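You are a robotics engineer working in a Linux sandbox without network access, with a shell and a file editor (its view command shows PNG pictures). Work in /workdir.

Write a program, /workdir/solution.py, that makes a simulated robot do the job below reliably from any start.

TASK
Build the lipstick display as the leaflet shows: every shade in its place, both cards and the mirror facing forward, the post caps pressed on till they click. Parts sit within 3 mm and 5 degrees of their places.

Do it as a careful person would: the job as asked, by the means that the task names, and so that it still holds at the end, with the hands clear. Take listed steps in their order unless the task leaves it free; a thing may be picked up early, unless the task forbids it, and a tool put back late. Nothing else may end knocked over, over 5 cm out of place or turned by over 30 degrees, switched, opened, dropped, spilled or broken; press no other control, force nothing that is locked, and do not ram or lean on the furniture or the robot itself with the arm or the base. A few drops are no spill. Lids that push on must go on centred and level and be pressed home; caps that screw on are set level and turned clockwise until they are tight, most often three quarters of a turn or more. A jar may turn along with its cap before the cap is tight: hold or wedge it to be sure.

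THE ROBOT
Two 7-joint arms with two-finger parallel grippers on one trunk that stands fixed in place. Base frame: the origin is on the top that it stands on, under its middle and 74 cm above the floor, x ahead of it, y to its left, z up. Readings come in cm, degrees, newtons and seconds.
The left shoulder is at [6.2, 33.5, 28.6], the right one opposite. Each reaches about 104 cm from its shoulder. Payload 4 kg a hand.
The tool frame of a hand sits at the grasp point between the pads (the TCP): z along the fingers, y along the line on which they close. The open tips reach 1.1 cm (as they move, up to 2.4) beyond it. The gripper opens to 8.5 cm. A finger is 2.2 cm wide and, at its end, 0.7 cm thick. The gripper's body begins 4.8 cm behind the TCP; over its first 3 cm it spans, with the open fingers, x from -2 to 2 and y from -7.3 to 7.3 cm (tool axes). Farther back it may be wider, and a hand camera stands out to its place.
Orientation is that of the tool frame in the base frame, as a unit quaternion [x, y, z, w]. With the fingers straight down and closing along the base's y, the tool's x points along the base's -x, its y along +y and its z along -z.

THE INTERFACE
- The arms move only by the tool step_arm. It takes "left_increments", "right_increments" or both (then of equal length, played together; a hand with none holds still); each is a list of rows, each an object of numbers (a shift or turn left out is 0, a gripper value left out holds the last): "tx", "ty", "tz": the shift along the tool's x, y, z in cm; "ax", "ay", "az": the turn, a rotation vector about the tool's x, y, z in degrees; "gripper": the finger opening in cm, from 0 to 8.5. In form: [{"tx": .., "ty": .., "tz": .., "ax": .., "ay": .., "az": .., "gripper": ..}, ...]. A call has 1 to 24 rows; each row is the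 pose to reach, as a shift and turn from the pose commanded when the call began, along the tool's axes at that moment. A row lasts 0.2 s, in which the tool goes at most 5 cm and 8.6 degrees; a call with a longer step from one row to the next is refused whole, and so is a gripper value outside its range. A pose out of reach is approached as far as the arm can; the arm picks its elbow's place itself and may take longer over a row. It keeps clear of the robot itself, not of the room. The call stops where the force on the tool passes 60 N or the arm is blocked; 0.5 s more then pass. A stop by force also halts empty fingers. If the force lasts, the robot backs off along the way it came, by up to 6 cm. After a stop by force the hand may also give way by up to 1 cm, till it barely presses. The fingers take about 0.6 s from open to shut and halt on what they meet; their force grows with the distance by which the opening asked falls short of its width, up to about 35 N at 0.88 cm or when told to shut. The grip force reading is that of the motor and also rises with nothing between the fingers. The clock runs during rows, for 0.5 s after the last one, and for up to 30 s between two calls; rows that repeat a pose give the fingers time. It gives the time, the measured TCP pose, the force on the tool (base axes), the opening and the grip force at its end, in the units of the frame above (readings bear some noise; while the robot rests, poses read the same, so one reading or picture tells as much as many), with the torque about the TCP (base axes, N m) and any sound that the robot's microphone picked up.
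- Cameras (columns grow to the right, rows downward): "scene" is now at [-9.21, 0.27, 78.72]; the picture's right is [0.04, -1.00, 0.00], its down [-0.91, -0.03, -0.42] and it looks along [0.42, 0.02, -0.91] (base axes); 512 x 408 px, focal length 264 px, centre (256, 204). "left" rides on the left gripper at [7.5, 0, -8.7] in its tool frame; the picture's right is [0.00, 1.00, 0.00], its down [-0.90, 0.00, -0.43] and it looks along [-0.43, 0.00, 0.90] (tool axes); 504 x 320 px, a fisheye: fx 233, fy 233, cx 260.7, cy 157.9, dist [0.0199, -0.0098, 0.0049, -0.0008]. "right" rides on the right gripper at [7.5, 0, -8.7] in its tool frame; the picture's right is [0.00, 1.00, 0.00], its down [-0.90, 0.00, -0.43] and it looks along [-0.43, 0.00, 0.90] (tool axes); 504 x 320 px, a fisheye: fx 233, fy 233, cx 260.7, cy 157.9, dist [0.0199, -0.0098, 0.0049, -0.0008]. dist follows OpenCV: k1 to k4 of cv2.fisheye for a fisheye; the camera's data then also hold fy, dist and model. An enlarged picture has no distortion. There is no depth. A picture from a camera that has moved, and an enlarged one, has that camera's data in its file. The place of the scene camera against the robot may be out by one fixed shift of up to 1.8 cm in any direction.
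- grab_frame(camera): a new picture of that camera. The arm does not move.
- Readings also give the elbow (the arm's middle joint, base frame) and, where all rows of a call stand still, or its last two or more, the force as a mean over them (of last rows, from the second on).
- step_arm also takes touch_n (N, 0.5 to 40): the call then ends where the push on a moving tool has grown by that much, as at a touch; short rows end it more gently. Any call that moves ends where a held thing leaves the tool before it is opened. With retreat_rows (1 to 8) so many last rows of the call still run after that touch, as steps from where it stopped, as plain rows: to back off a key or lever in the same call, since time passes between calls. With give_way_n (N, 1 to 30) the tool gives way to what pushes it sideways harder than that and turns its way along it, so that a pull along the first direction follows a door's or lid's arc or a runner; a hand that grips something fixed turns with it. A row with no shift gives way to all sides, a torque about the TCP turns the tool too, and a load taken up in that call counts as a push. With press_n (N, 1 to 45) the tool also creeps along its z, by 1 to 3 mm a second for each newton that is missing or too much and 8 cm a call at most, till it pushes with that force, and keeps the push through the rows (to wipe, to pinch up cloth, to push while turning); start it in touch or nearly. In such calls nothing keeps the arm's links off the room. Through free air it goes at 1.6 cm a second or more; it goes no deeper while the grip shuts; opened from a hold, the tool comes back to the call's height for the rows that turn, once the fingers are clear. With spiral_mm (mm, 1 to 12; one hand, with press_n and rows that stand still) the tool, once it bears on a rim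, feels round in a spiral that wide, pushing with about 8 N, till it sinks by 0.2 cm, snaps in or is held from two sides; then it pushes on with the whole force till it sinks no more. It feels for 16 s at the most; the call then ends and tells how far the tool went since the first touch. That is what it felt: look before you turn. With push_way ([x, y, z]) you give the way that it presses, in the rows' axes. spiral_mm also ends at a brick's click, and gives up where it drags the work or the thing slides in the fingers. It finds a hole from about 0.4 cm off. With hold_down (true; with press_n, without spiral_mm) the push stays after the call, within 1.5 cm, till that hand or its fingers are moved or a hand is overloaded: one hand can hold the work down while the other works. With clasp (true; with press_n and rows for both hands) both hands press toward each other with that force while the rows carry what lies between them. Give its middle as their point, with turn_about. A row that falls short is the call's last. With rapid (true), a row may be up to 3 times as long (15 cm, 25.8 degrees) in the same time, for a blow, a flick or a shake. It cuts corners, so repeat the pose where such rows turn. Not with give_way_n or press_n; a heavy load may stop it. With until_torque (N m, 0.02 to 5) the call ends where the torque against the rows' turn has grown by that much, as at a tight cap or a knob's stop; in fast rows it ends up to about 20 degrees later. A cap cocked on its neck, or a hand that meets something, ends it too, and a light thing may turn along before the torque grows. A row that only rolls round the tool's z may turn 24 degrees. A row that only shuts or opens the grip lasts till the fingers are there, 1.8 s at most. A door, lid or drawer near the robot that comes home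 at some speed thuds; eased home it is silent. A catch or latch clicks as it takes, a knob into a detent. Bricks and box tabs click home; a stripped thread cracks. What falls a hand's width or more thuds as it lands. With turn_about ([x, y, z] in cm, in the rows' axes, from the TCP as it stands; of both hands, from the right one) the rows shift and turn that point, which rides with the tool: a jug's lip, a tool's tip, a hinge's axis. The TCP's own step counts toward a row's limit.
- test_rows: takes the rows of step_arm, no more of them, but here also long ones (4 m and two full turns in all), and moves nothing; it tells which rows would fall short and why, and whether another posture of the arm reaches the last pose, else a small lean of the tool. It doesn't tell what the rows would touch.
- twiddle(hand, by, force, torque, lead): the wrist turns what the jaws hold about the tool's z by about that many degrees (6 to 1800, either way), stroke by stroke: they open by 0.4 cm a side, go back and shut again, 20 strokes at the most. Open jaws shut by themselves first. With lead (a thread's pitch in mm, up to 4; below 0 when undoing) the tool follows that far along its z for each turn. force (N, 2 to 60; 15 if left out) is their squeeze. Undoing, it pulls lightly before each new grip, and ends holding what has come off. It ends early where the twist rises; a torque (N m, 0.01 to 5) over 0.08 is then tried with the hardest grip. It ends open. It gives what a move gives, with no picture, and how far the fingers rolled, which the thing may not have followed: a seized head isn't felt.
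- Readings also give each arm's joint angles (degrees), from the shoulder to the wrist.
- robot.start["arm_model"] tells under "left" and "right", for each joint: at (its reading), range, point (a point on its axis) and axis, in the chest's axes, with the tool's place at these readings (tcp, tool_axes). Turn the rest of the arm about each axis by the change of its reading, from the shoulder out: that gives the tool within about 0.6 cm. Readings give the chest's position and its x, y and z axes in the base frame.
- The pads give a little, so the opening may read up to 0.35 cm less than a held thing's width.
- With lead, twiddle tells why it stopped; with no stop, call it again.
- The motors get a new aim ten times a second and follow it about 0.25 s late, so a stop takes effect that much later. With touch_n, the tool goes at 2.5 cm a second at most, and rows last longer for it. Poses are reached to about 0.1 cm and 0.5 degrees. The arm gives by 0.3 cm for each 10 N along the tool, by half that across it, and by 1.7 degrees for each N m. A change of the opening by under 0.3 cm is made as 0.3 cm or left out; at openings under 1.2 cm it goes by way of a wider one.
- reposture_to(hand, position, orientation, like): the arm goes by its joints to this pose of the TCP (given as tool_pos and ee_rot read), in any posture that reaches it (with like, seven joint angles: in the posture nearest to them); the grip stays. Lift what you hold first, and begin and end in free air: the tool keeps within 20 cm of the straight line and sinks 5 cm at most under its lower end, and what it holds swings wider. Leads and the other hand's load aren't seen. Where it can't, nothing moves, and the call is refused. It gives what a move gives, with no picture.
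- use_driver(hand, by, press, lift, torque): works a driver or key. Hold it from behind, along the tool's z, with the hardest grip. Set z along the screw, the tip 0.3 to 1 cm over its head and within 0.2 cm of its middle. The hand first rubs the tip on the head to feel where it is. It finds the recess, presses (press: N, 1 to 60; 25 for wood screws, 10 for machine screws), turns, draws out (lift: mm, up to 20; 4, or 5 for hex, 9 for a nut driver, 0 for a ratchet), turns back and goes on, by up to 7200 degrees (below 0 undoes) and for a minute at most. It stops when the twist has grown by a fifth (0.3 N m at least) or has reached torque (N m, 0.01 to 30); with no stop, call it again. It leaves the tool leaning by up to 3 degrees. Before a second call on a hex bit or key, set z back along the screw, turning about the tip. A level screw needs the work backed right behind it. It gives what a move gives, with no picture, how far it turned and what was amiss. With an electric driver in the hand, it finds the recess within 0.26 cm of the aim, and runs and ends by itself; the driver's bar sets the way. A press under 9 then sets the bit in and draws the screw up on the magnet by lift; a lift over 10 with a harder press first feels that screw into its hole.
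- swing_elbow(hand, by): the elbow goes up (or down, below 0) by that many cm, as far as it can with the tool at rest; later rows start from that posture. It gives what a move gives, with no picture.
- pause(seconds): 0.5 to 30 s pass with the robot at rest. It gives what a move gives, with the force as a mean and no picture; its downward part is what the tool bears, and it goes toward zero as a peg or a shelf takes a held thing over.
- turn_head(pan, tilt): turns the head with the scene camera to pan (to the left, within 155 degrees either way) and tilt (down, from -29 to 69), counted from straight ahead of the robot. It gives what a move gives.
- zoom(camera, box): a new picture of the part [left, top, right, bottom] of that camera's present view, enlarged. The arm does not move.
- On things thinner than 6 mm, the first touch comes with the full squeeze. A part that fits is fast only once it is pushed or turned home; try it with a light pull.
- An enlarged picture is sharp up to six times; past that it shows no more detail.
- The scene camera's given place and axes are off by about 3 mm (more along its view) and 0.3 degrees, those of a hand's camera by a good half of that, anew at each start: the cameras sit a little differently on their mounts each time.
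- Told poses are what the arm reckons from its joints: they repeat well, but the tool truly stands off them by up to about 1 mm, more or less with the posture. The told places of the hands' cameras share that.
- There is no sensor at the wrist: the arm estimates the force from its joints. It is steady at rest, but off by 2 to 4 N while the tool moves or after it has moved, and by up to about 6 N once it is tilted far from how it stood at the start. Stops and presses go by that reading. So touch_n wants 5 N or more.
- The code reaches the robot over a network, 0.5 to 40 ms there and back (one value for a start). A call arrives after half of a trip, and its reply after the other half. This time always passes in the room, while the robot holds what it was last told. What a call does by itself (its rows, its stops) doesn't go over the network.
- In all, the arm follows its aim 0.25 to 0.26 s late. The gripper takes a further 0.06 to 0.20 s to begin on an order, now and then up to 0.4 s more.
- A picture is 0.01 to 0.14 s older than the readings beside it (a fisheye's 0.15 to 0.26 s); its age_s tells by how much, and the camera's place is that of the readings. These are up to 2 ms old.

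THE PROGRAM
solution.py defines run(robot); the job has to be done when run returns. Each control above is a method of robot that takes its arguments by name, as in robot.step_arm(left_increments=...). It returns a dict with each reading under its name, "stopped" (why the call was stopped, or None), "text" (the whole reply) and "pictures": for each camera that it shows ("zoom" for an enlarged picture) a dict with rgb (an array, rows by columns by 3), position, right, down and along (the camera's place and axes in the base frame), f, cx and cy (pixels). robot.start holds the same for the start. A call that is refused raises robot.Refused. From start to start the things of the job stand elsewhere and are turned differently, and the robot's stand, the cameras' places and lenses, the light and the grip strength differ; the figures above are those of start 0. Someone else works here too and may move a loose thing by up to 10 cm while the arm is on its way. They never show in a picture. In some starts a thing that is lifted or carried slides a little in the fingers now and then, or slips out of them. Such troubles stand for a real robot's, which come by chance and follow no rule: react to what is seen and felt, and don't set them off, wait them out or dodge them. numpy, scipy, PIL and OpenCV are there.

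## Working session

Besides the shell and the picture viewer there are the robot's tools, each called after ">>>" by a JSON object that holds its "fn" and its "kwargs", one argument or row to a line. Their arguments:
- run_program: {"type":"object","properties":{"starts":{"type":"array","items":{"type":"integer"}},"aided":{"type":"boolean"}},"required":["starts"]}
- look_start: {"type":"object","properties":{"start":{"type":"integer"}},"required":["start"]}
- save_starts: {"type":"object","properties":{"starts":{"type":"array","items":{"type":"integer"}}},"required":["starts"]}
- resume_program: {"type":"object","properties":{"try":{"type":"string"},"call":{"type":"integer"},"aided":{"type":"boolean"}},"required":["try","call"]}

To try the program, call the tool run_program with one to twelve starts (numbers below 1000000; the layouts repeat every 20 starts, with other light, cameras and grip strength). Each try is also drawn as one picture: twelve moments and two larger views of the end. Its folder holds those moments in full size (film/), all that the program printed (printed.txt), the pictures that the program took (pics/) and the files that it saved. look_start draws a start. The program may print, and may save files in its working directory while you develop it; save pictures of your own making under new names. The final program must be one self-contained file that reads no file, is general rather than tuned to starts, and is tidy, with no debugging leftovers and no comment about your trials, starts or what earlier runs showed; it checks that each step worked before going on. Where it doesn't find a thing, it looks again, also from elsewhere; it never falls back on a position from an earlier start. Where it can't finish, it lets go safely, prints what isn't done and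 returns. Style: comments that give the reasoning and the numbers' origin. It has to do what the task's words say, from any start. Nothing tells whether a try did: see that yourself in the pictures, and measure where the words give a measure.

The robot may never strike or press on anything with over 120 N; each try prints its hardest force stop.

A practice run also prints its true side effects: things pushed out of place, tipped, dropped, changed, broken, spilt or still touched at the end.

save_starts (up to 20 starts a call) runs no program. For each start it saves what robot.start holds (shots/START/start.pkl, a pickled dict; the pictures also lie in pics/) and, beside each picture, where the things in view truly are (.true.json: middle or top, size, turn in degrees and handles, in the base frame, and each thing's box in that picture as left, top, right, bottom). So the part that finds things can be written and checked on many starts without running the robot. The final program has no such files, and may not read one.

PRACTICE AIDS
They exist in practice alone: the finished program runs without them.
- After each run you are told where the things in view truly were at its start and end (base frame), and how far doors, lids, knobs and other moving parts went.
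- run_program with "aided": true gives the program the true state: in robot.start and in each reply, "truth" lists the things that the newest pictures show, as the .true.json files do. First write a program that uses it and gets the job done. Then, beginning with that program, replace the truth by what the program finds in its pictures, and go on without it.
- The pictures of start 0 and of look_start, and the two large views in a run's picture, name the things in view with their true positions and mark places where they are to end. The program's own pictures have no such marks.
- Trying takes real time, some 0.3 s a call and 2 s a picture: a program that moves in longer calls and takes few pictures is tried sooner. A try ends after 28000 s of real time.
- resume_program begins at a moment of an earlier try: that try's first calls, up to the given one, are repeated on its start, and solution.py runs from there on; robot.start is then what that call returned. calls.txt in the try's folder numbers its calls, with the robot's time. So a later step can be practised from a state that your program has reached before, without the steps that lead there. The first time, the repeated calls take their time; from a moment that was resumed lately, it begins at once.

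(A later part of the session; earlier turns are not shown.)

View /workdir/tmp/a.png

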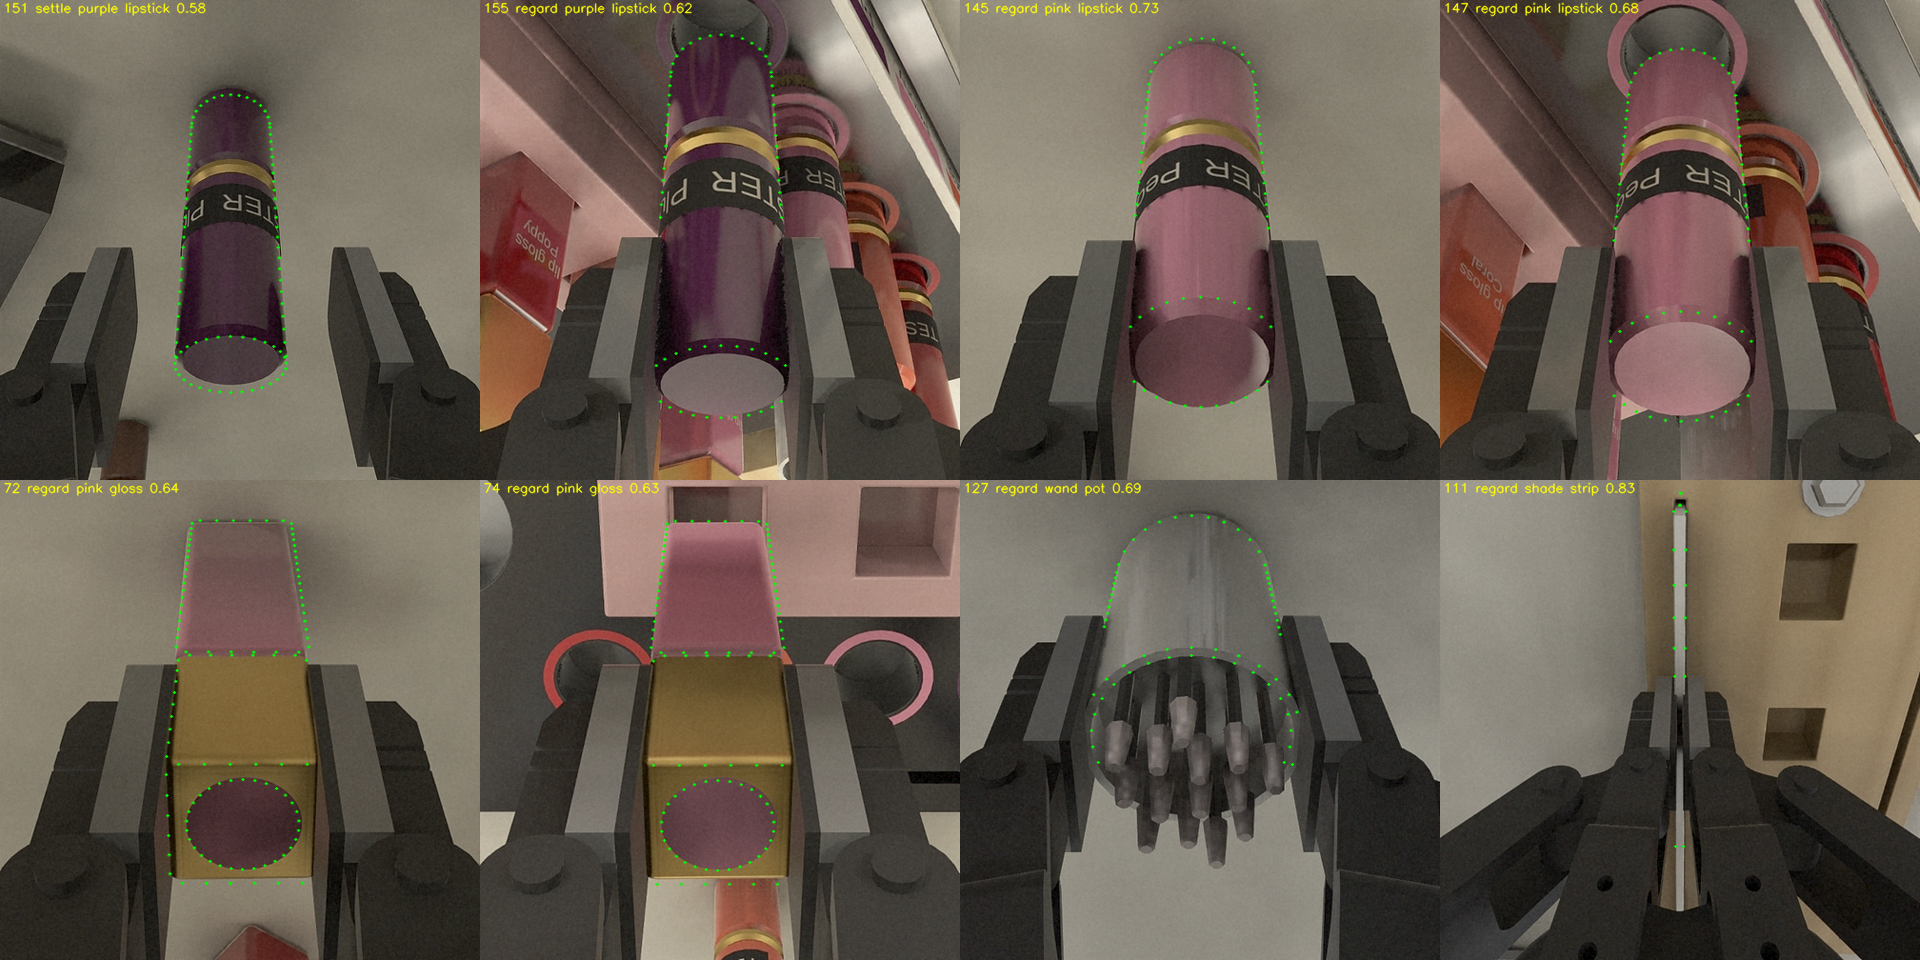

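```bash
cd /workdir && wc -l src/*.py dev/*.py && cat src/a_head.py src/b_view.py src/c_arm.py
```

```text
    89 src/a_head.py
    77 src/b_view.py
   156 src/c_arm.py
    96 src/d_shapes.py
   209 src/e_parts.py
    99 src/f_fit.py
    86 src/g_search.py
    92 src/h_plan.py
   442 src/i_job.py
    93 dev/base.py
    57 dev/cal1.py
    10 dev/col1.py
    27 dev/col2.py
    35 dev/collect.py
    14 dev/det1.py
    14 dev/det2.py
    27 dev/det3.py
    15 dev/gaps.py
    14 dev/leaf1.py
    17 dev/meas1.py
    42 dev/meas2.py
    34 dev/meas3.py
    39 dev/measure_run.py
    14 dev/mont.py
    70 dev/spy.py
    14 dev/sum.py
    43 dev/sv.py
    31 dev/t_plan.py
    26 dev/tools.py
    14 dev/vf.py
  1996 total
"""Builds the lipstick display in the order of its leaflet.

Lengths are in cm, angles in degrees, forces in newtons; places are in the robot's base frame unless said otherwise.
"""
import itertools
from dataclasses import dataclass, replace
from functools import cached_property, lru_cache

import cv2
import numpy as np
from scipy.optimize import least_squares, linear_sum_assignment
from scipy.spatial.transform import Rotation

UP = np.array([0.0, 0.0, 1.0])


class Trouble(Exception):
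    """A step did not work; the text says what was seen or felt."""


class Lost(Trouble):
    """A thing is not where it should be."""


# ---------------------------------------------------------------------------------------------------------------------
# Poses, as 4 x 4 matrices
# ---------------------------------------------------------------------------------------------------------------------

def pose(place=(0, 0, 0), axes=None):
    result = np.eye(4)
    result[:3, 3] = place
    if axes is not None:
        result[:3, :3] = axes
    return result


def shift(x=0.0, y=0.0, z=0.0):
    return pose((x, y, z))


def turn(x=0.0, y=0.0, z=0.0):
    """The turn by the rotation vector (x, y, z)."""
    return pose(axes=cv2.Rodrigues(np.radians([float(x), float(y), float(z)]))[0])


def turn_of(frame):
    return Rotation.from_matrix(frame[:3, :3]).as_rotvec(degrees=True)


def inverse(frame):
    return pose(-frame[:3, :3].T @ frame[:3, 3], frame[:3, :3].T)


def carry(frame, points):
    return np.asarray(points, float) @ frame[:3, :3].T + frame[:3, 3]


def yaw_of(frame):
    """The heading of a frame, told by its y axis: that one stays level when a hand pitches."""
    return np.degrees(np.arctan2(-frame[0, 1], frame[1, 1]))


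def tilt_of(frame):
    return np.degrees(np.arccos(np.clip(frame[2, 2], -1, 1)))


def wrap(angle, period=360.0):
    return (angle + period / 2) % period - period / 2


def norm(vectors):
    return np.sqrt(np.einsum("...i,...i", vectors, vectors))


def unit(vectors):
    return vectors / np.maximum(norm(vectors), 1e-9)[..., None]


def fingers_down(yaw=0.0, pitch=0.0):
    """A hand's turn. At yaw 0 its camera is on the robot's side; with pitch above 0 it leans to its camera's side."""
    return turn(z=yaw) @ turn(y=180 - pitch)


def between(start, end, share):
    """The pose that lies this share of the straight way from start to end."""
    result = start @ turn(*turn_of(inverse(start) @ end) * share)
    result[:3, 3] = start[:3, 3] + (end[:3, 3] - start[:3, 3]) * share
    return result



# ---------------------------------------------------------------------------------------------------------------------
# Pictures
# ---------------------------------------------------------------------------------------------------------------------

# The hand camera in the tool frame, from the robot's description; its axes are the picture's right, down and along.
CAMERA_MOUNT = pose((7.5, 0, -8.7), np.array([[0, -0.9028, -0.43], [1, 0, 0], [0, -0.43, 0.9028]]))


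def camera_pose(picture):
    """The camera's pose as a picture tells it, with the rounded axes made square again."""
    left, _, right = np.linalg.svd(np.array([picture["right"], picture["down"], picture["along"]], float).T)
    return pose(picture["position"], left @ right)


def fisheye_pixels(lens, points):
    """Where points, given in the camera's frame, lie in the plain picture of a hand camera."""
    aside = np.hypot(points[:, 0], points[:, 1]) + 1e-9
    angle = np.arctan2(aside, points[:, 2])
    radius = lens["f"] * angle * (1 + sum(k * angle ** (2 * i + 2) for i, k in enumerate(lens.get("dist", ()))))
    return points[:, :2] * (radius / aside)[:, None] + (lens["cx"], lens["cy"])


def sample(image, pixels):
    """The image's values at a table (rows by columns by 2) of pixels."""
    return cv2.remap(image, pixels.astype(np.float32), None, cv2.INTER_LINEAR, borderMode=cv2.BORDER_REPLICATE)


class View:
    """An enlarged picture (these have no distortion) with the poses of its camera and of the hand."""

    def __init__(self, picture, camera, hand, opening):
        self.rgb = np.asarray(picture["rgb"], np.uint8)
        self.focal = picture["f"]
        # Pixel centres lie at half numbers in the camera's data and at whole ones in an array.
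        self.middle = np.array([picture["cx"], picture["cy"]]) - 0.5
        self.camera, self.hand, self.opening = camera, hand, opening
        self.likenesses = {}

    @property
    def eye(self):
        return self.camera[:3, 3]

    @cached_property
    def smooth(self):
        """The picture with less grain, and with its dark parts stretched so that edges show on the black base."""
        return cv2.GaussianBlur(np.sqrt(self.rgb.astype(np.float32) + 5), (0, 0), 1.0)

    @cached_property
    def grain(self):
        """The slope from which on a change in the smooth picture is more likely an edge than grain or shade."""
        return 0.06 + 2 * np.median(norm(np.diff(self.smooth[::4], axis=1)))

    @cached_property
    def fingers(self):
        return placed(finger_solids(self.opening, 0.1), self.hand)

    @cached_property
    def weight(self):
        """How much each pixel counts: the steeper it looks down the more, and not at all where a finger is."""
        rays = np.dstack([*(np.indices(self.rgb.shape[:2])[::-1] - self.middle[:, None, None]) / self.focal,
                          np.ones(self.rgb.shape[:2])])
        weight = np.clip(-unit(rays) @ self.camera[2, :3], 0, 1).astype(np.float32) ** 2
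        for solid in self.fingers:
            corners = solid.skin(100)
            if carry(inverse(self.camera), corners)[:, 2].min() > 1:
                cv2.fillConvexPoly(weight, cv2.convexHull(self.pixels(corners).astype(np.int32)), 0)
        return weight

    def pixels(self, points, camera=None):
        camera = self.camera if camera is None else camera
        local = (np.asarray(points, float) - camera[:3, 3]) @ camera[:3, :3]
        return self.middle + self.focal * local[..., :2] / np.maximum(local[..., 2:], 1e-3)

    def holds(self, pixels, border=2):
        return np.all((pixels >= border) & (pixels < np.array(self.rgb.shape[1::-1]) - 1 - border), axis=-1)

# ---------------------------------------------------------------------------------------------------------------------
# An arm
# ---------------------------------------------------------------------------------------------------------------------

WIDE = 8.5
ROW_KEYS = ("tx", "ty", "tz", "ax", "ay", "az")
ROWS_A_CALL = 24
# Link lengths, from the joint axes in arm_model.
UPPER_ARM, FOREARM, WRIST_TO_TCP = 42.08, 31.43, 30.95


def wrist_of(hand):
    return hand[:3, 3] - WRIST_TO_TCP * hand[:3, 2]


class Arm:
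    """Moves one hand by poses in the base frame and takes its pictures."""

    def __init__(self, robot, side):
        self.robot, self.side = robot, side
        self.lens = robot.start["pictures"][side]
        model = robot.start["arm_model"][side]
        self.shoulder = np.array(robot.start["chest position"]) + (*model["point"][0][:2], model["point"][1][2])
        self.sign = 1 if side == "left" else -1
        self.mount = CAMERA_MOUNT       # where the camera truly sits; calibrate() finds it
        self.offset = np.zeros(3)       # from the places that this arm tells to the frame that both arms share
        self.bias = np.zeros(3)         # from the told TCP to the TCP that the told camera place stands for
        self.clicks = 0                 # how many clicks were heard while it moved
        self.note(robot.start)
        self.aim = self.pose            # the commanded pose: rows run along its axes

    def note(self, reply):
        self.reply = reply
        self.clicks += reply["text"].count("snap")
        self.told = pose(self.reading("tool_pos"), Rotation.from_quat(self.reading("ee_rot")).as_matrix())
        return reply

    def reading(self, name):
        return np.array(self.reply[f"{self.side}_{name}"], float)

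    @property
    def pose(self):
        return shift(*self.offset + self.bias) @ self.told

    @property
    def width(self):
        return float(self.reading("grip_width"))

    def call(self, name, **arguments):
        try:
            return getattr(self.robot, name)(**arguments)
        except self.robot.Refused as refusal:
            raise Trouble(f"{name} was refused: {refusal}") from None

    def rest(self, seconds=0.5):
        return self.note(self.call("pause", seconds=seconds))

    def rows(self, poses, start, grip=None):
        """Rows that take the hand from start through the poses. They count from the commanded pose, so the small gap
        between that and the measured pose is made up for."""
        result, turned = [], np.zeros(3)
        for goal in poses:
            short = turn_of(inverse(start) @ goal)      # past half a turn, the long way round is the one that is meant
            turned = min((short + laps * 360 * unit(short) for laps in (0, -1, 1)), key=lambda way: norm(way - turned))
            numbers = np.r_[self.aim[:3, :3].T @ (goal[:3, 3] - start[:3, 3]), turned]
            result.append(dict(zip(ROW_KEYS, map(float, numbers)), **({} if grip is None else {"gripper": grip})))
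        return result

    def follow(self, way, step=4.0, grip=None, **options):
        """Runs straight from pose to pose in rows of at most step cm and 8 degrees; returns the last reply."""
        start, poses = self.pose, []
        for last, goal in zip([start] + list(way), way):
            count = max(norm(goal[:3, 3] - last[:3, 3]) / step, norm(turn_of(inverse(last) @ goal)) / 8, 1)
            count = int(np.ceil(count - 1e-6))
            poses += [between(last, goal, (i + 1) / count) for i in range(count)]
        for first in range(0, len(poses), ROWS_A_CALL):
            batch = poses[first:first + ROWS_A_CALL]
            rows = self.rows(batch, start, grip)
            self.note(self.call("step_arm", **{f"{self.side}_increments": rows}, **options))
            self.aim = self.aim @ inverse(start) @ batch[-1]
            if norm(turn_of(inverse(self.aim) @ self.pose)) > 1.0:      # twice what the arm's accuracy explains
                self.aim = self.pose
            if self.reply["stopped"]:
                break
            start = batch[-1]
        return self.reply

    def squeeze(self, opening):
        return self.follow([self.pose], grip=opening)

    def press(self, force, rows=8, **options):
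        """Pushes straight down with this force for some rows of 0.2 s."""
        still = {f"{self.side}_increments": [{"tx": 0.0}] * rows}
        self.note(self.call("step_arm", **still, press_n=force, push_way=list(map(float, -UP @ self.aim[:3, :3])), **options))

    def reaches(self, way):
        """Whether the robot says that the hand can pass through these poses from where it stands."""
        answer = self.call("test_rows", **{f"{self.side}_increments": self.rows(way, self.pose)})
        return "fall short" not in answer["text"]

    def wrist_turn(self, hand):
        """How far the last joint stands from the middle of its range with the elbow up; None if out of reach."""
        to_wrist = wrist_of(hand) - self.shoulder
        reach = norm(to_wrist)
        if not 25.3 < reach < 70 or norm(to_wrist[:2]) < 10:    # the elbow's limit of 145 degrees leaves 24.3 cm
            return None
        along, aside = unit(to_wrist), unit(np.cross(UP, to_wrist))
        cosine = (UPPER_ARM ** 2 + reach ** 2 - FOREARM ** 2) / (2 * UPPER_ARM * reach)
        forearm = unit(to_wrist - UPPER_ARM * (cosine * along + np.sqrt(1 - cosine ** 2) * np.cross(along, aside)))
        hinge = np.cross(forearm, hand[:3, 2])
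        # A wrist that is nearly straight has to spin for a small lean, and it bends by 117 degrees at the most.
        if hinge @ aside < 0.15 or forearm @ hand[:3, 2] < np.cos(np.radians(110)):
            return None
        return np.degrees(np.arctan2(hinge @ hand[:3, 0], -hinge @ hand[:3, 1]))

    def swing(self, start, goal):
        """Poses that lead round the shoulder from start to goal and keep the last joint inside its range."""
        def polar(hand, wrist_turn):
            place, wrist = hand[:3, 3] - self.shoulder, wrist_of(hand) - self.shoulder
            bearing = np.degrees(np.arctan2(place[1], place[0]))
            yaw = bearing + wrap(np.degrees(np.arctan2(wrist[1], wrist[0])) - bearing) + 180 + wrist_turn
            yaw += wrap(yaw_of(hand) - yaw)
            return np.r_[bearing, norm(place[:2]), hand[2, 3], yaw, turn_of(inverse(fingers_down(yaw)) @ hand)]

        here = norm(start[:2, 3] - self.pose[:2, 3]) < 1 and norm(turn_of(inverse(start) @ self.pose)) < 5
        first = polar(start, -self.sign * self.reading("joint angles")[6] if here else self.wrist_turn(start) or 0)
        change = polar(goal, self.wrist_turn(goal) or 0) - first
        length = norm([np.radians(change[0]) * (first[1] + max(change[1], 0)), change[1], change[2]])
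        count = int(max(length / 3.8, norm(change[3:]) / 7.5)) + 1
        return [shift(*self.shoulder[:2]) @ turn(z=bearing) @ shift(radius, 0, z) @ fingers_down(yaw - bearing) @ turn(*lean)
                for bearing, radius, z, yaw, *lean in first + np.outer(np.arange(1, count + 1) / count, change)]

    def look(self, points):
        """An enlarged picture that holds the points, as far as the camera sees them."""
        pixels = fisheye_pixels(self.lens, carry(inverse(self.pose @ self.mount), points))
        low, high = pixels.min(0), pixels.max(0)
        return self.zoom(*low, *high)

    def look_round(self):
        """Two enlarged pictures that together show what lies under and beside the camera."""
        return [self.zoom(80, 2, 272, 192), self.zoom(249, 2, 441, 192)]

    def zoom(self, *box):
        size = np.array(self.lens["rgb"].shape[1::-1])
        low, high = np.clip(box[:2], 0, size), np.clip(box[2:], 0, size)
        half = np.maximum(high - low, size[0] / 6) / 2      # more than six times shows no more detail
        middle = np.clip((low + high) / 2, half, size - half)
        box = [int(round(edge)) for edge in (*middle - half, *middle + half)]
        picture = self.call("zoom", camera=self.side, box=box)["pictures"]["zoom"]
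        # The camera's data have more digits than the tool's reading, so the hand's pose is taken from them.
        told = camera_pose(picture) @ inverse(CAMERA_MOUNT)
        self.bias = told[:3, 3] - self.told[:3, 3]
        self.told[:3, :3] = told[:3, :3]
        return View(picture, self.pose @ self.mount, self.pose, self.width)
```

```bash
cd /workdir && cat src/d_shapes.py src/e_parts.py
```

```text
# ---------------------------------------------------------------------------------------------------------------------
# Shapes: every thing is a few boxes, drums and balls. They serve both to find it in a picture and to keep clear of it.
# ---------------------------------------------------------------------------------------------------------------------

@dataclass
class Solid:
    shape: str              # "box", "drum" or "ball"; one of no height is a mere outline, such as the rim of a hole
    frame: np.ndarray       # its middle and axes in the frame of its thing
    half: np.ndarray
    sharp: bool = True      # whether its edges are known well enough to go by

    def gaps(self, points):
        """How far the points lie outside it (below 0: inside)."""
        local = np.abs(carry(inverse(self.frame), points))
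        if self.shape == "ball":
            return norm(local) - self.half[0]
        over = local - self.half
        if self.shape == "drum":
            over = np.stack([norm(local[..., :2]) - self.half[0], over[..., 2]], -1)
        return norm(np.maximum(over, 0)) + np.minimum(over.max(-1), 0)

    def hides(self, points, eye):
        """Which points it hides from the eye. It is taken a little thinner, so that it does not hide its own edges."""
        half = self.half - 0.04
        if half.min() <= 0:
            return np.zeros(len(points), bool)
        start = carry(inverse(self.frame), points)
        way = carry(inverse(self.frame), eye) - start + 1e-9
        ends = np.sort([(-half - start) / way, (half - start) / way], axis=0)
        enter, leave = ends[0].max(-1), ends[1].min(-1)
        if self.shape != "box":
            axes = slice(0, 3 if self.shape == "ball" else 2)
            square = (way[:, axes] ** 2).sum(-1)
            middle = -(start * way)[:, axes].sum(-1) / square
            chord = middle ** 2 - ((start[:, axes] ** 2).sum(-1) - half[0] ** 2) / square
            chord = np.sign(chord) * np.sqrt(np.abs(chord))
            enter, leave = np.maximum(enter, middle - chord), np.minimum(leave, middle + chord)
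        return np.maximum(enter, 0) < np.minimum(leave, 1)

    def edges(self, eye):
        """Points on the edges that face the eye, and the direction of the edge at each."""
        eye, half, axes, found = carry(inverse(self.frame), eye), self.half, np.eye(3), []

        def line(middle, axis):
            reach = max(half[axis] - 0.15, 0)       # corners are rounded off
            steps = np.linspace(-reach, reach, int(np.clip(reach * 8, 2, 24)))
            found.append((middle + steps[:, None] * axes[axis], np.tile(axes[axis], (len(steps), 1))))

        angles = np.radians(np.arange(0, 360, 12))
        ring = np.c_[np.cos(angles), np.sin(angles), 0 * angles]
        levels = (1, -1) if half[2] else (1,)
        if self.shape == "box":
            for axis in range(3 if half[2] else 2):
                one, two = (other for other in range(3) if other != axis)
                for a, b in itertools.product((1, -1), levels if two == 2 else (1, -1)):
                    if a * eye[one] > half[one] or b * eye[two] > half[two]:
                        line(a * half[one] * axes[one] + b * half[two] * axes[two], axis)
        elif self.shape == "drum":
            for level in levels:
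                seen = (ring @ eye > half[0]) | (level * eye[2] > half[2])
                found.append((half[0] * ring[seen] + level * half[2] * UP, np.cross(UP, ring[seen])))
            if half[2] and norm(eye[:2]) > half[0]:
                for side in (1, -1):
                    angle = np.arctan2(eye[1], eye[0]) + side * np.arccos(half[0] / norm(eye[:2]))
                    line(half[0] * np.array([np.cos(angle), np.sin(angle), 0]), 2)
        else:
            toward, share = unit(eye), half[0] / norm(eye)
            across = unit(np.cross(toward, (0.6, 0.8, 0)))
            ring = ring @ np.array([across, np.cross(toward, across), toward])
            found.append((half[0] * (share * toward + np.sqrt(1 - share ** 2) * ring), np.cross(toward, ring)))
        points, ways = (np.vstack([np.zeros((0, 3))] + [pair[i] for pair in found]) for i in (0, 1))
        return carry(self.frame, points), ways @ self.frame[:3, :3].T

    def skin(self, spacing):
        """Points all over its surface."""
        steps = [np.linspace(-1, 1, int(np.ceil(2 * half / spacing)) + 1 + (self.shape != "box")) for half in self.half]
        grid = np.array(list(itertools.product(*steps)))
        grid = grid[np.abs(grid).max(-1) == 1]
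        if self.shape != "box":
            axes = slice(0, 3 if self.shape == "ball" else 2)
            grid[:, axes] = unit(grid[:, axes]) * np.abs(grid[:, axes]).max(-1, keepdims=True)
        return carry(self.frame, grid * self.half)


def box(depth, width, low, high, x=0.0, y=0.0, sharp=True):
    return Solid("box", shift(x, y, (low + high) / 2), np.array([depth, width, high - low]) / 2, sharp)


def drum(diameter, low, high, x=0.0, y=0.0, sharp=True):
    return Solid("drum", shift(x, y, (low + high) / 2), np.array([diameter, diameter, high - low]) / 2, sharp)


def placed(solids, frame):
    return [Solid(solid.shape, frame @ solid.frame, solid.half, solid.sharp) for solid in solids]


def finger_reach(opening):
    """How far the fingertips reach beyond the TCP: they swing on links of 5.75 cm, from 1.1 cm when open to 2.4."""
    return np.sqrt(5.75 ** 2 - (3.7 - (8.54 - opening) / 2) ** 2) - 3.3


@lru_cache
def finger_solids(opening, grown=0.0):
    """The fingers and the body between them in the tool frame, as measured in pictures that the other hand took."""
    tip, inner = finger_reach(opening), opening / 2
    solids = [box(3.8, 8.4, -9.7, -4.8)]
    for side in (1, -1):
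        solids += [box(2.2, 0.7, tip - 0.7, tip, y=side * (inner + 0.35)),
                   box(2.2, 1.35, tip - 4.4, tip - 0.7, y=side * (inner + 0.675)),
                   box(2.8, 2.4, tip - 5.6, tip - 4.3, y=side * (inner + 1.5))]
        # Each finger's two links, as bars between their joints.
        for depth, *joints in ((2.8, (inner + 2.4, tip - 5.1), (6.05, -7.3)),
                               (3.8, (inner + 0.7, tip - 4.6), (1.3, -6.7))):
            start, end = (np.array([0, side * y, z]) for y, z in joints)
            lean = np.degrees(np.arctan2(start[1] - end[1], end[2] - start[2]))
            solids.append(Solid("box", shift(*(start + end) / 2) @ turn(x=lean),
                                np.array([depth / 2, 0.6, norm(end - start) / 2 + 0.45])))
    return [Solid(solid.shape, solid.frame, solid.half + grown) for solid in solids]


def hand_solids(opening):
    """The fingers, the wrist, a counterweight and the two cameras."""
    return finger_solids(opening) + [drum(7.5, -13, -9.7), drum(9.2, -31, -13), box(2.5, 2.6, -12, -8, x=-4.25),
                                     box(6.1, 2.6, -12.5, -9, x=6.75), box(4.1, 9.2, -18, -13, x=5.75)]


# ---------------------------------------------------------------------------------------------------------------------
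# The things of the job, as measured in enlarged pictures. A thing's frame lies at the middle of its foot, with z up
# and its face toward -x.
# ---------------------------------------------------------------------------------------------------------------------

# Red, green and blue as shares of those of the bare table.
COLOURS = {"red": (0.99, 0.30, 0.32), "orange": (1.2, 0.57, 0.46), "pink": (1.18, 0.74, 0.95),
           "purple": (0.5, 0.33, 0.48), "beige": (1.03, 0.76, 0.64), "brown": (0.56, 0.39, 0.34),
           "gold": (1.1, 0.92, 0.55), "rose": (1.11, 0.92, 0.96), "wood": (0.72, 0.6, 0.45)}
# The shades from left to right, as the leaflet's view from above shows them.
LIPSTICK_SHADES = ("red", "orange", "pink", "purple", "beige", "brown")
GLOSS_SHADES = ("pink", "orange", "red", "purple")

BASE_TOP, SOCKET_TOP, RACK_TOP, RACK_FLOOR = 2.6, 3.8, 2.3, 0.5
RINGS = [(-4.2, 9 - 3.6 * i) for i in range(6)]
SOCKETS = [(6.2, 11.5), (6.2, -11.5)]
RISER_PLACE, POT_PLACE, MIRROR_PLACE, STRIP_PLACE = (1, 0), (0, 12.8), (0, -12.8), (-7.3, 0)
RISER_HOLES = [(0, 6 - 4 * i) for i in range(4)]
RACK_PLACES = [(0, 8.5), (0, 2.5), (0, -7), (4.3, 0), (-4.3, 0)]     # the posts, mirror, header card and shade strip
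RISER_TOP, POST_TOP, HEADER_HEIGHT, CAP_TOP = 4.4, 16.0, 7.0, 2.3
FLOOR, GROOVE, PEG = 0.8, 7.2, 0.8


@dataclass
class Patch:
    """Points of a thing that show a colour, or with wanted=False points beside it that show any other."""
    colour: str
    points: np.ndarray
    wanted: bool = True


@dataclass
class Grasp:
    hand: np.ndarray        # the tool's pose in the thing's frame
    width: float
    cost: float


@dataclass(eq=False)
class Thing:
    name: str
    solids: list
    patches: list = ()
    grasps: list = ()
    period: float = 360.0       # the turn about z after which it has the same shape; 0 if it is round
    pose: np.ndarray = None     # None till it is found

    @cached_property
    def skin(self):
        spacing = 0.5 if max(solid.half.max() for solid in self.solids) < 20 else 1.5
        return np.vstack([solid.skin(spacing) for solid in self.solids if solid.half.all()])

    @cached_property
    def corners(self):
        return lattice(*zip(self.skin.min(0), self.skin.max(0)))

    def spins(self, step=15):
        """The turns that make no difference to how it is held or placed."""
        return [turn(z=yaw) for yaw in range(0, 360, {0: step, 180: 180}.get(self.period, 360))]


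def circle(radius, z, x=0.0, y=0.0, count=12):
    angles = np.arange(count) * 2 * np.pi / count
    return np.c_[x + radius * np.cos(angles), y + radius * np.sin(angles), np.full(count, z)]


def lattice(xs, ys, zs):
    return np.array(list(itertools.product(xs, ys, zs)), float)


def grasps(width, yaws, heights, pitches=(0, 10, -10, 20, -20, 30, -30, 40, 50), offset=0.0):
    """Grasps from above with the fingertips at one of the heights (the first holds best), upright or leaning about
    the middle of the pads' last 1.8 cm. offset moves the hand along the thing toward its camera's side."""
    return sorted((Grasp(shift(z=height + 0.9) @ turn(z=yaw) @ shift(x=-offset) @ fingers_down(0, pitch)
                         @ shift(z=0.9 - finger_reach(width)), width, abs(pitch) / 15 + 0.5 * rank)
                   for yaw in yaws for rank, height in enumerate(heights) for pitch in pitches),
                  key=lambda grasp: grasp.cost)


def lipstick(shade):
    return Thing(f"{shade} lipstick", [drum(2.1, 0, 7.1)],
                 [Patch(shade, circle(0.35, 7.2, count=6)), Patch(shade, circle(0.8, 7.2)),
                  Patch(shade, circle(1.45, 7.2), False), Patch(shade, circle(2.2, 7.2), False),
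                  Patch("gold", circle(0.85, 7.8), False)],
                 grasps(2.1, [0], (5.0, 5.7)), 0)


def gloss(shade):
    return Thing(f"{shade} gloss", [box(1.9, 1.9, 0, 5.2), box(1.8, 1.8, 5.2, 7.8), drum(1.36, 7.8, 7.8)],
                 [Patch(shade, circle(0.35, 7.8, count=6)), Patch("gold", lattice((-0.7, 0.7), (-0.7, 0.7), [7.8])),
                  Patch(shade, circle(1.1, 7.8), False)],
                 grasps(1.8, (0, 90, 180, 270), (5.7, 6.3)), 90)


def cap():
    return Thing("post cap", [drum(2.4, 0, 1.1, sharp=False), drum(2.4, 0, 0), Solid("ball", shift(z=1.1), np.full(3, 1.2))],
                 [Patch("dark", circle(0.7, 1.3, count=8)), Patch("bare", circle(2.2, 1.3)),
                  Patch("dark", circle(2.2, 1.3), False)],
                 grasps(2.4, [0], [0.25], [0]) + grasps(2.4, [0], [0.65], (20, -20, 30, 40, 50)), 0)


def pot():
    return Thing("wand pot", [drum(3.6, 0, 5.3), drum(3.3, 5.3, 5.3), drum(2.9, 5.3, 6.8, sharp=False)],
                 [Patch("speckled", circle(0.4, 6.0, count=6)), Patch("speckled", circle(1.0, 6.0)),
                  Patch("bare", circle(2.6, 5.3)), Patch("speckled", circle(2.9, 5.3), False),
                  Patch("tinted", circle(1.0, 6.0), False)],
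                 grasps(3.6, [0], (3.0, 3.6)), 0)


def riser():
    holes = [y for _, y in RISER_HOLES]
    return Thing("gloss riser", [box(4, 17, 0, RISER_TOP)] + [box(2.04, 2.04, RISER_TOP, RISER_TOP, y=y) for y in holes],
                 [Patch("rose", lattice([x], range(-8, 9, 2), [RISER_TOP])) for x in (-1.5, 1.5)] +
                 [Patch("rose", lattice((-1, 0, 1), [y], [RISER_TOP])) for y in (-7.8, 0, 7.8)] +
                 [Patch("rose", lattice((-0.5, 0.5), holes, [RISER_TOP]), False),
                  Patch("rose", lattice((-2.6, 2.6), range(-8, 9, 2), [RISER_TOP]), False)],
                 grasps(4.0, (90, 270), [2.7]), 180)


def post():
    """Its groove is on its -y side."""
    return Thing("post", [box(2, 2.4, 0, POST_TOP), drum(0.66, POST_TOP, 16.8),
                          box(0.44, 0.7, POST_TOP, POST_TOP, y=-0.85)],
                 grasps=grasps(2.0, (90, 270), [13.0]))


def card(name, length, height, overlap):
    """Held 4.5 cm off its middle, it shows its whole end to the hand's camera."""
    return Thing(name, [box(0.3, length, 0, height)], grasps=grasps(0.3, (90, 270), [height - overlap], (0, 10, 20, -10, -20), 4.5))


def mirror():
    return Thing("mirror", [box(0.8, 1.38, 0, 6.3), Solid("drum", shift(z=9.2) @ turn(y=90), np.array([2.97, 2.97, 0.4]))],
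                 grasps=grasps(0.8, (90, 270), (9.3, 10.0)))


def base():
    solids = [box(17, 32, 0, BASE_TOP), box(4.16, 17.16, BASE_TOP, BASE_TOP, *RISER_PLACE),
              box(0.42, 21.8, BASE_TOP, BASE_TOP, *STRIP_PLACE), drum(3.76, BASE_TOP, BASE_TOP, *POT_PLACE),
              box(0.9, 1.5, BASE_TOP, BASE_TOP, *MIRROR_PLACE)]
    solids += [drum(diameter, BASE_TOP, BASE_TOP, *place) for place in RINGS for diameter in (2.96, 2.38)]
    for place in SOCKETS:
        solids += [box(3.32, 3.72, BASE_TOP, SOCKET_TOP, *place), box(2.12, 2.52, SOCKET_TOP, SOCKET_TOP, *place)]
    rings = np.vstack([circle(1.34, BASE_TOP, *place) for place in RINGS])
    beyond = np.vstack([circle(1.34, BASE_TOP, -4.2, y) for y in (12.6, -12.6)])
    return Thing("base", solids, [Patch("tinted", rings[i:i + 24]) for i in (0, 24, 48)] +
                 [Patch("tinted", np.vstack([circle(0.6, BASE_TOP, *place, 4) for place in RINGS]), False),
                  Patch("tinted", beyond, False),
                  Patch("dark", lattice((-8, -6.4, -2, 4, 7.5), (-15, -7.2, 0, 7.2, 15), [BASE_TOP]))])


def rack():
    beside = [lattice((-7, 7), range(-12, 13, 4), [RACK_TOP]), lattice(range(-4, 5, 2), (-14, 14), [RACK_TOP])]
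    return Thing("rack", [box(11, 25, 0, RACK_TOP)],
                 [Patch("wood", lattice((-5, -2.5, 2.5, 5), ys, [RACK_TOP])) for ys in ((-12, -11), (-4, 4), (11, 12))]
                 + [Patch("wood", np.vstack(beside), False)])


def leaflet():
    """An A3 sheet on a stand, leaning back by 30 degrees. The black view from above, low on its right, marks it."""
    def on_sheet(ys, zs):
        return carry(turn(y=30), lattice([0], ys, zs))

    across = (-19, -16, -13.4, -11, -7.8)
    return Thing("leaflet", placed([box(2.4, 44, -1, 30.7, x=0.4)], turn(y=30)),
                 [Patch("dark", on_sheet(across, (1.75, 7.5))), Patch("dark", on_sheet((-18.8, -7.8), (2.9, 4.6, 6.35))),
                  Patch("dark", on_sheet((-3, -1, 1, 3), (2.3, 2.9))),
                  Patch("dark", on_sheet((-20.3, -6.2), (1.75, 4.6, 7.5)), False),
                  Patch("dark", on_sheet(across, (0.6, 10.4)), False)])


def robot_body(arms):
    """The arms' columns and the mast of the head, with 0.5 cm to spare."""
    columns = [drum(width, low, high, *arm.shoulder[:2]) for arm in arms
               for width, low, high in ((10.4, 0, 19), (14, 19, 36))]
    pole = Solid("drum", shift(-7.5, 0, 41.5) @ turn(y=-13.4), np.array([2.5, 2.5, 33]))
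    return Thing("robot", columns + [drum(11, 0, 4.5), box(19, 6, 0, 11, x=-2), pole], pose=np.eye(4))
```

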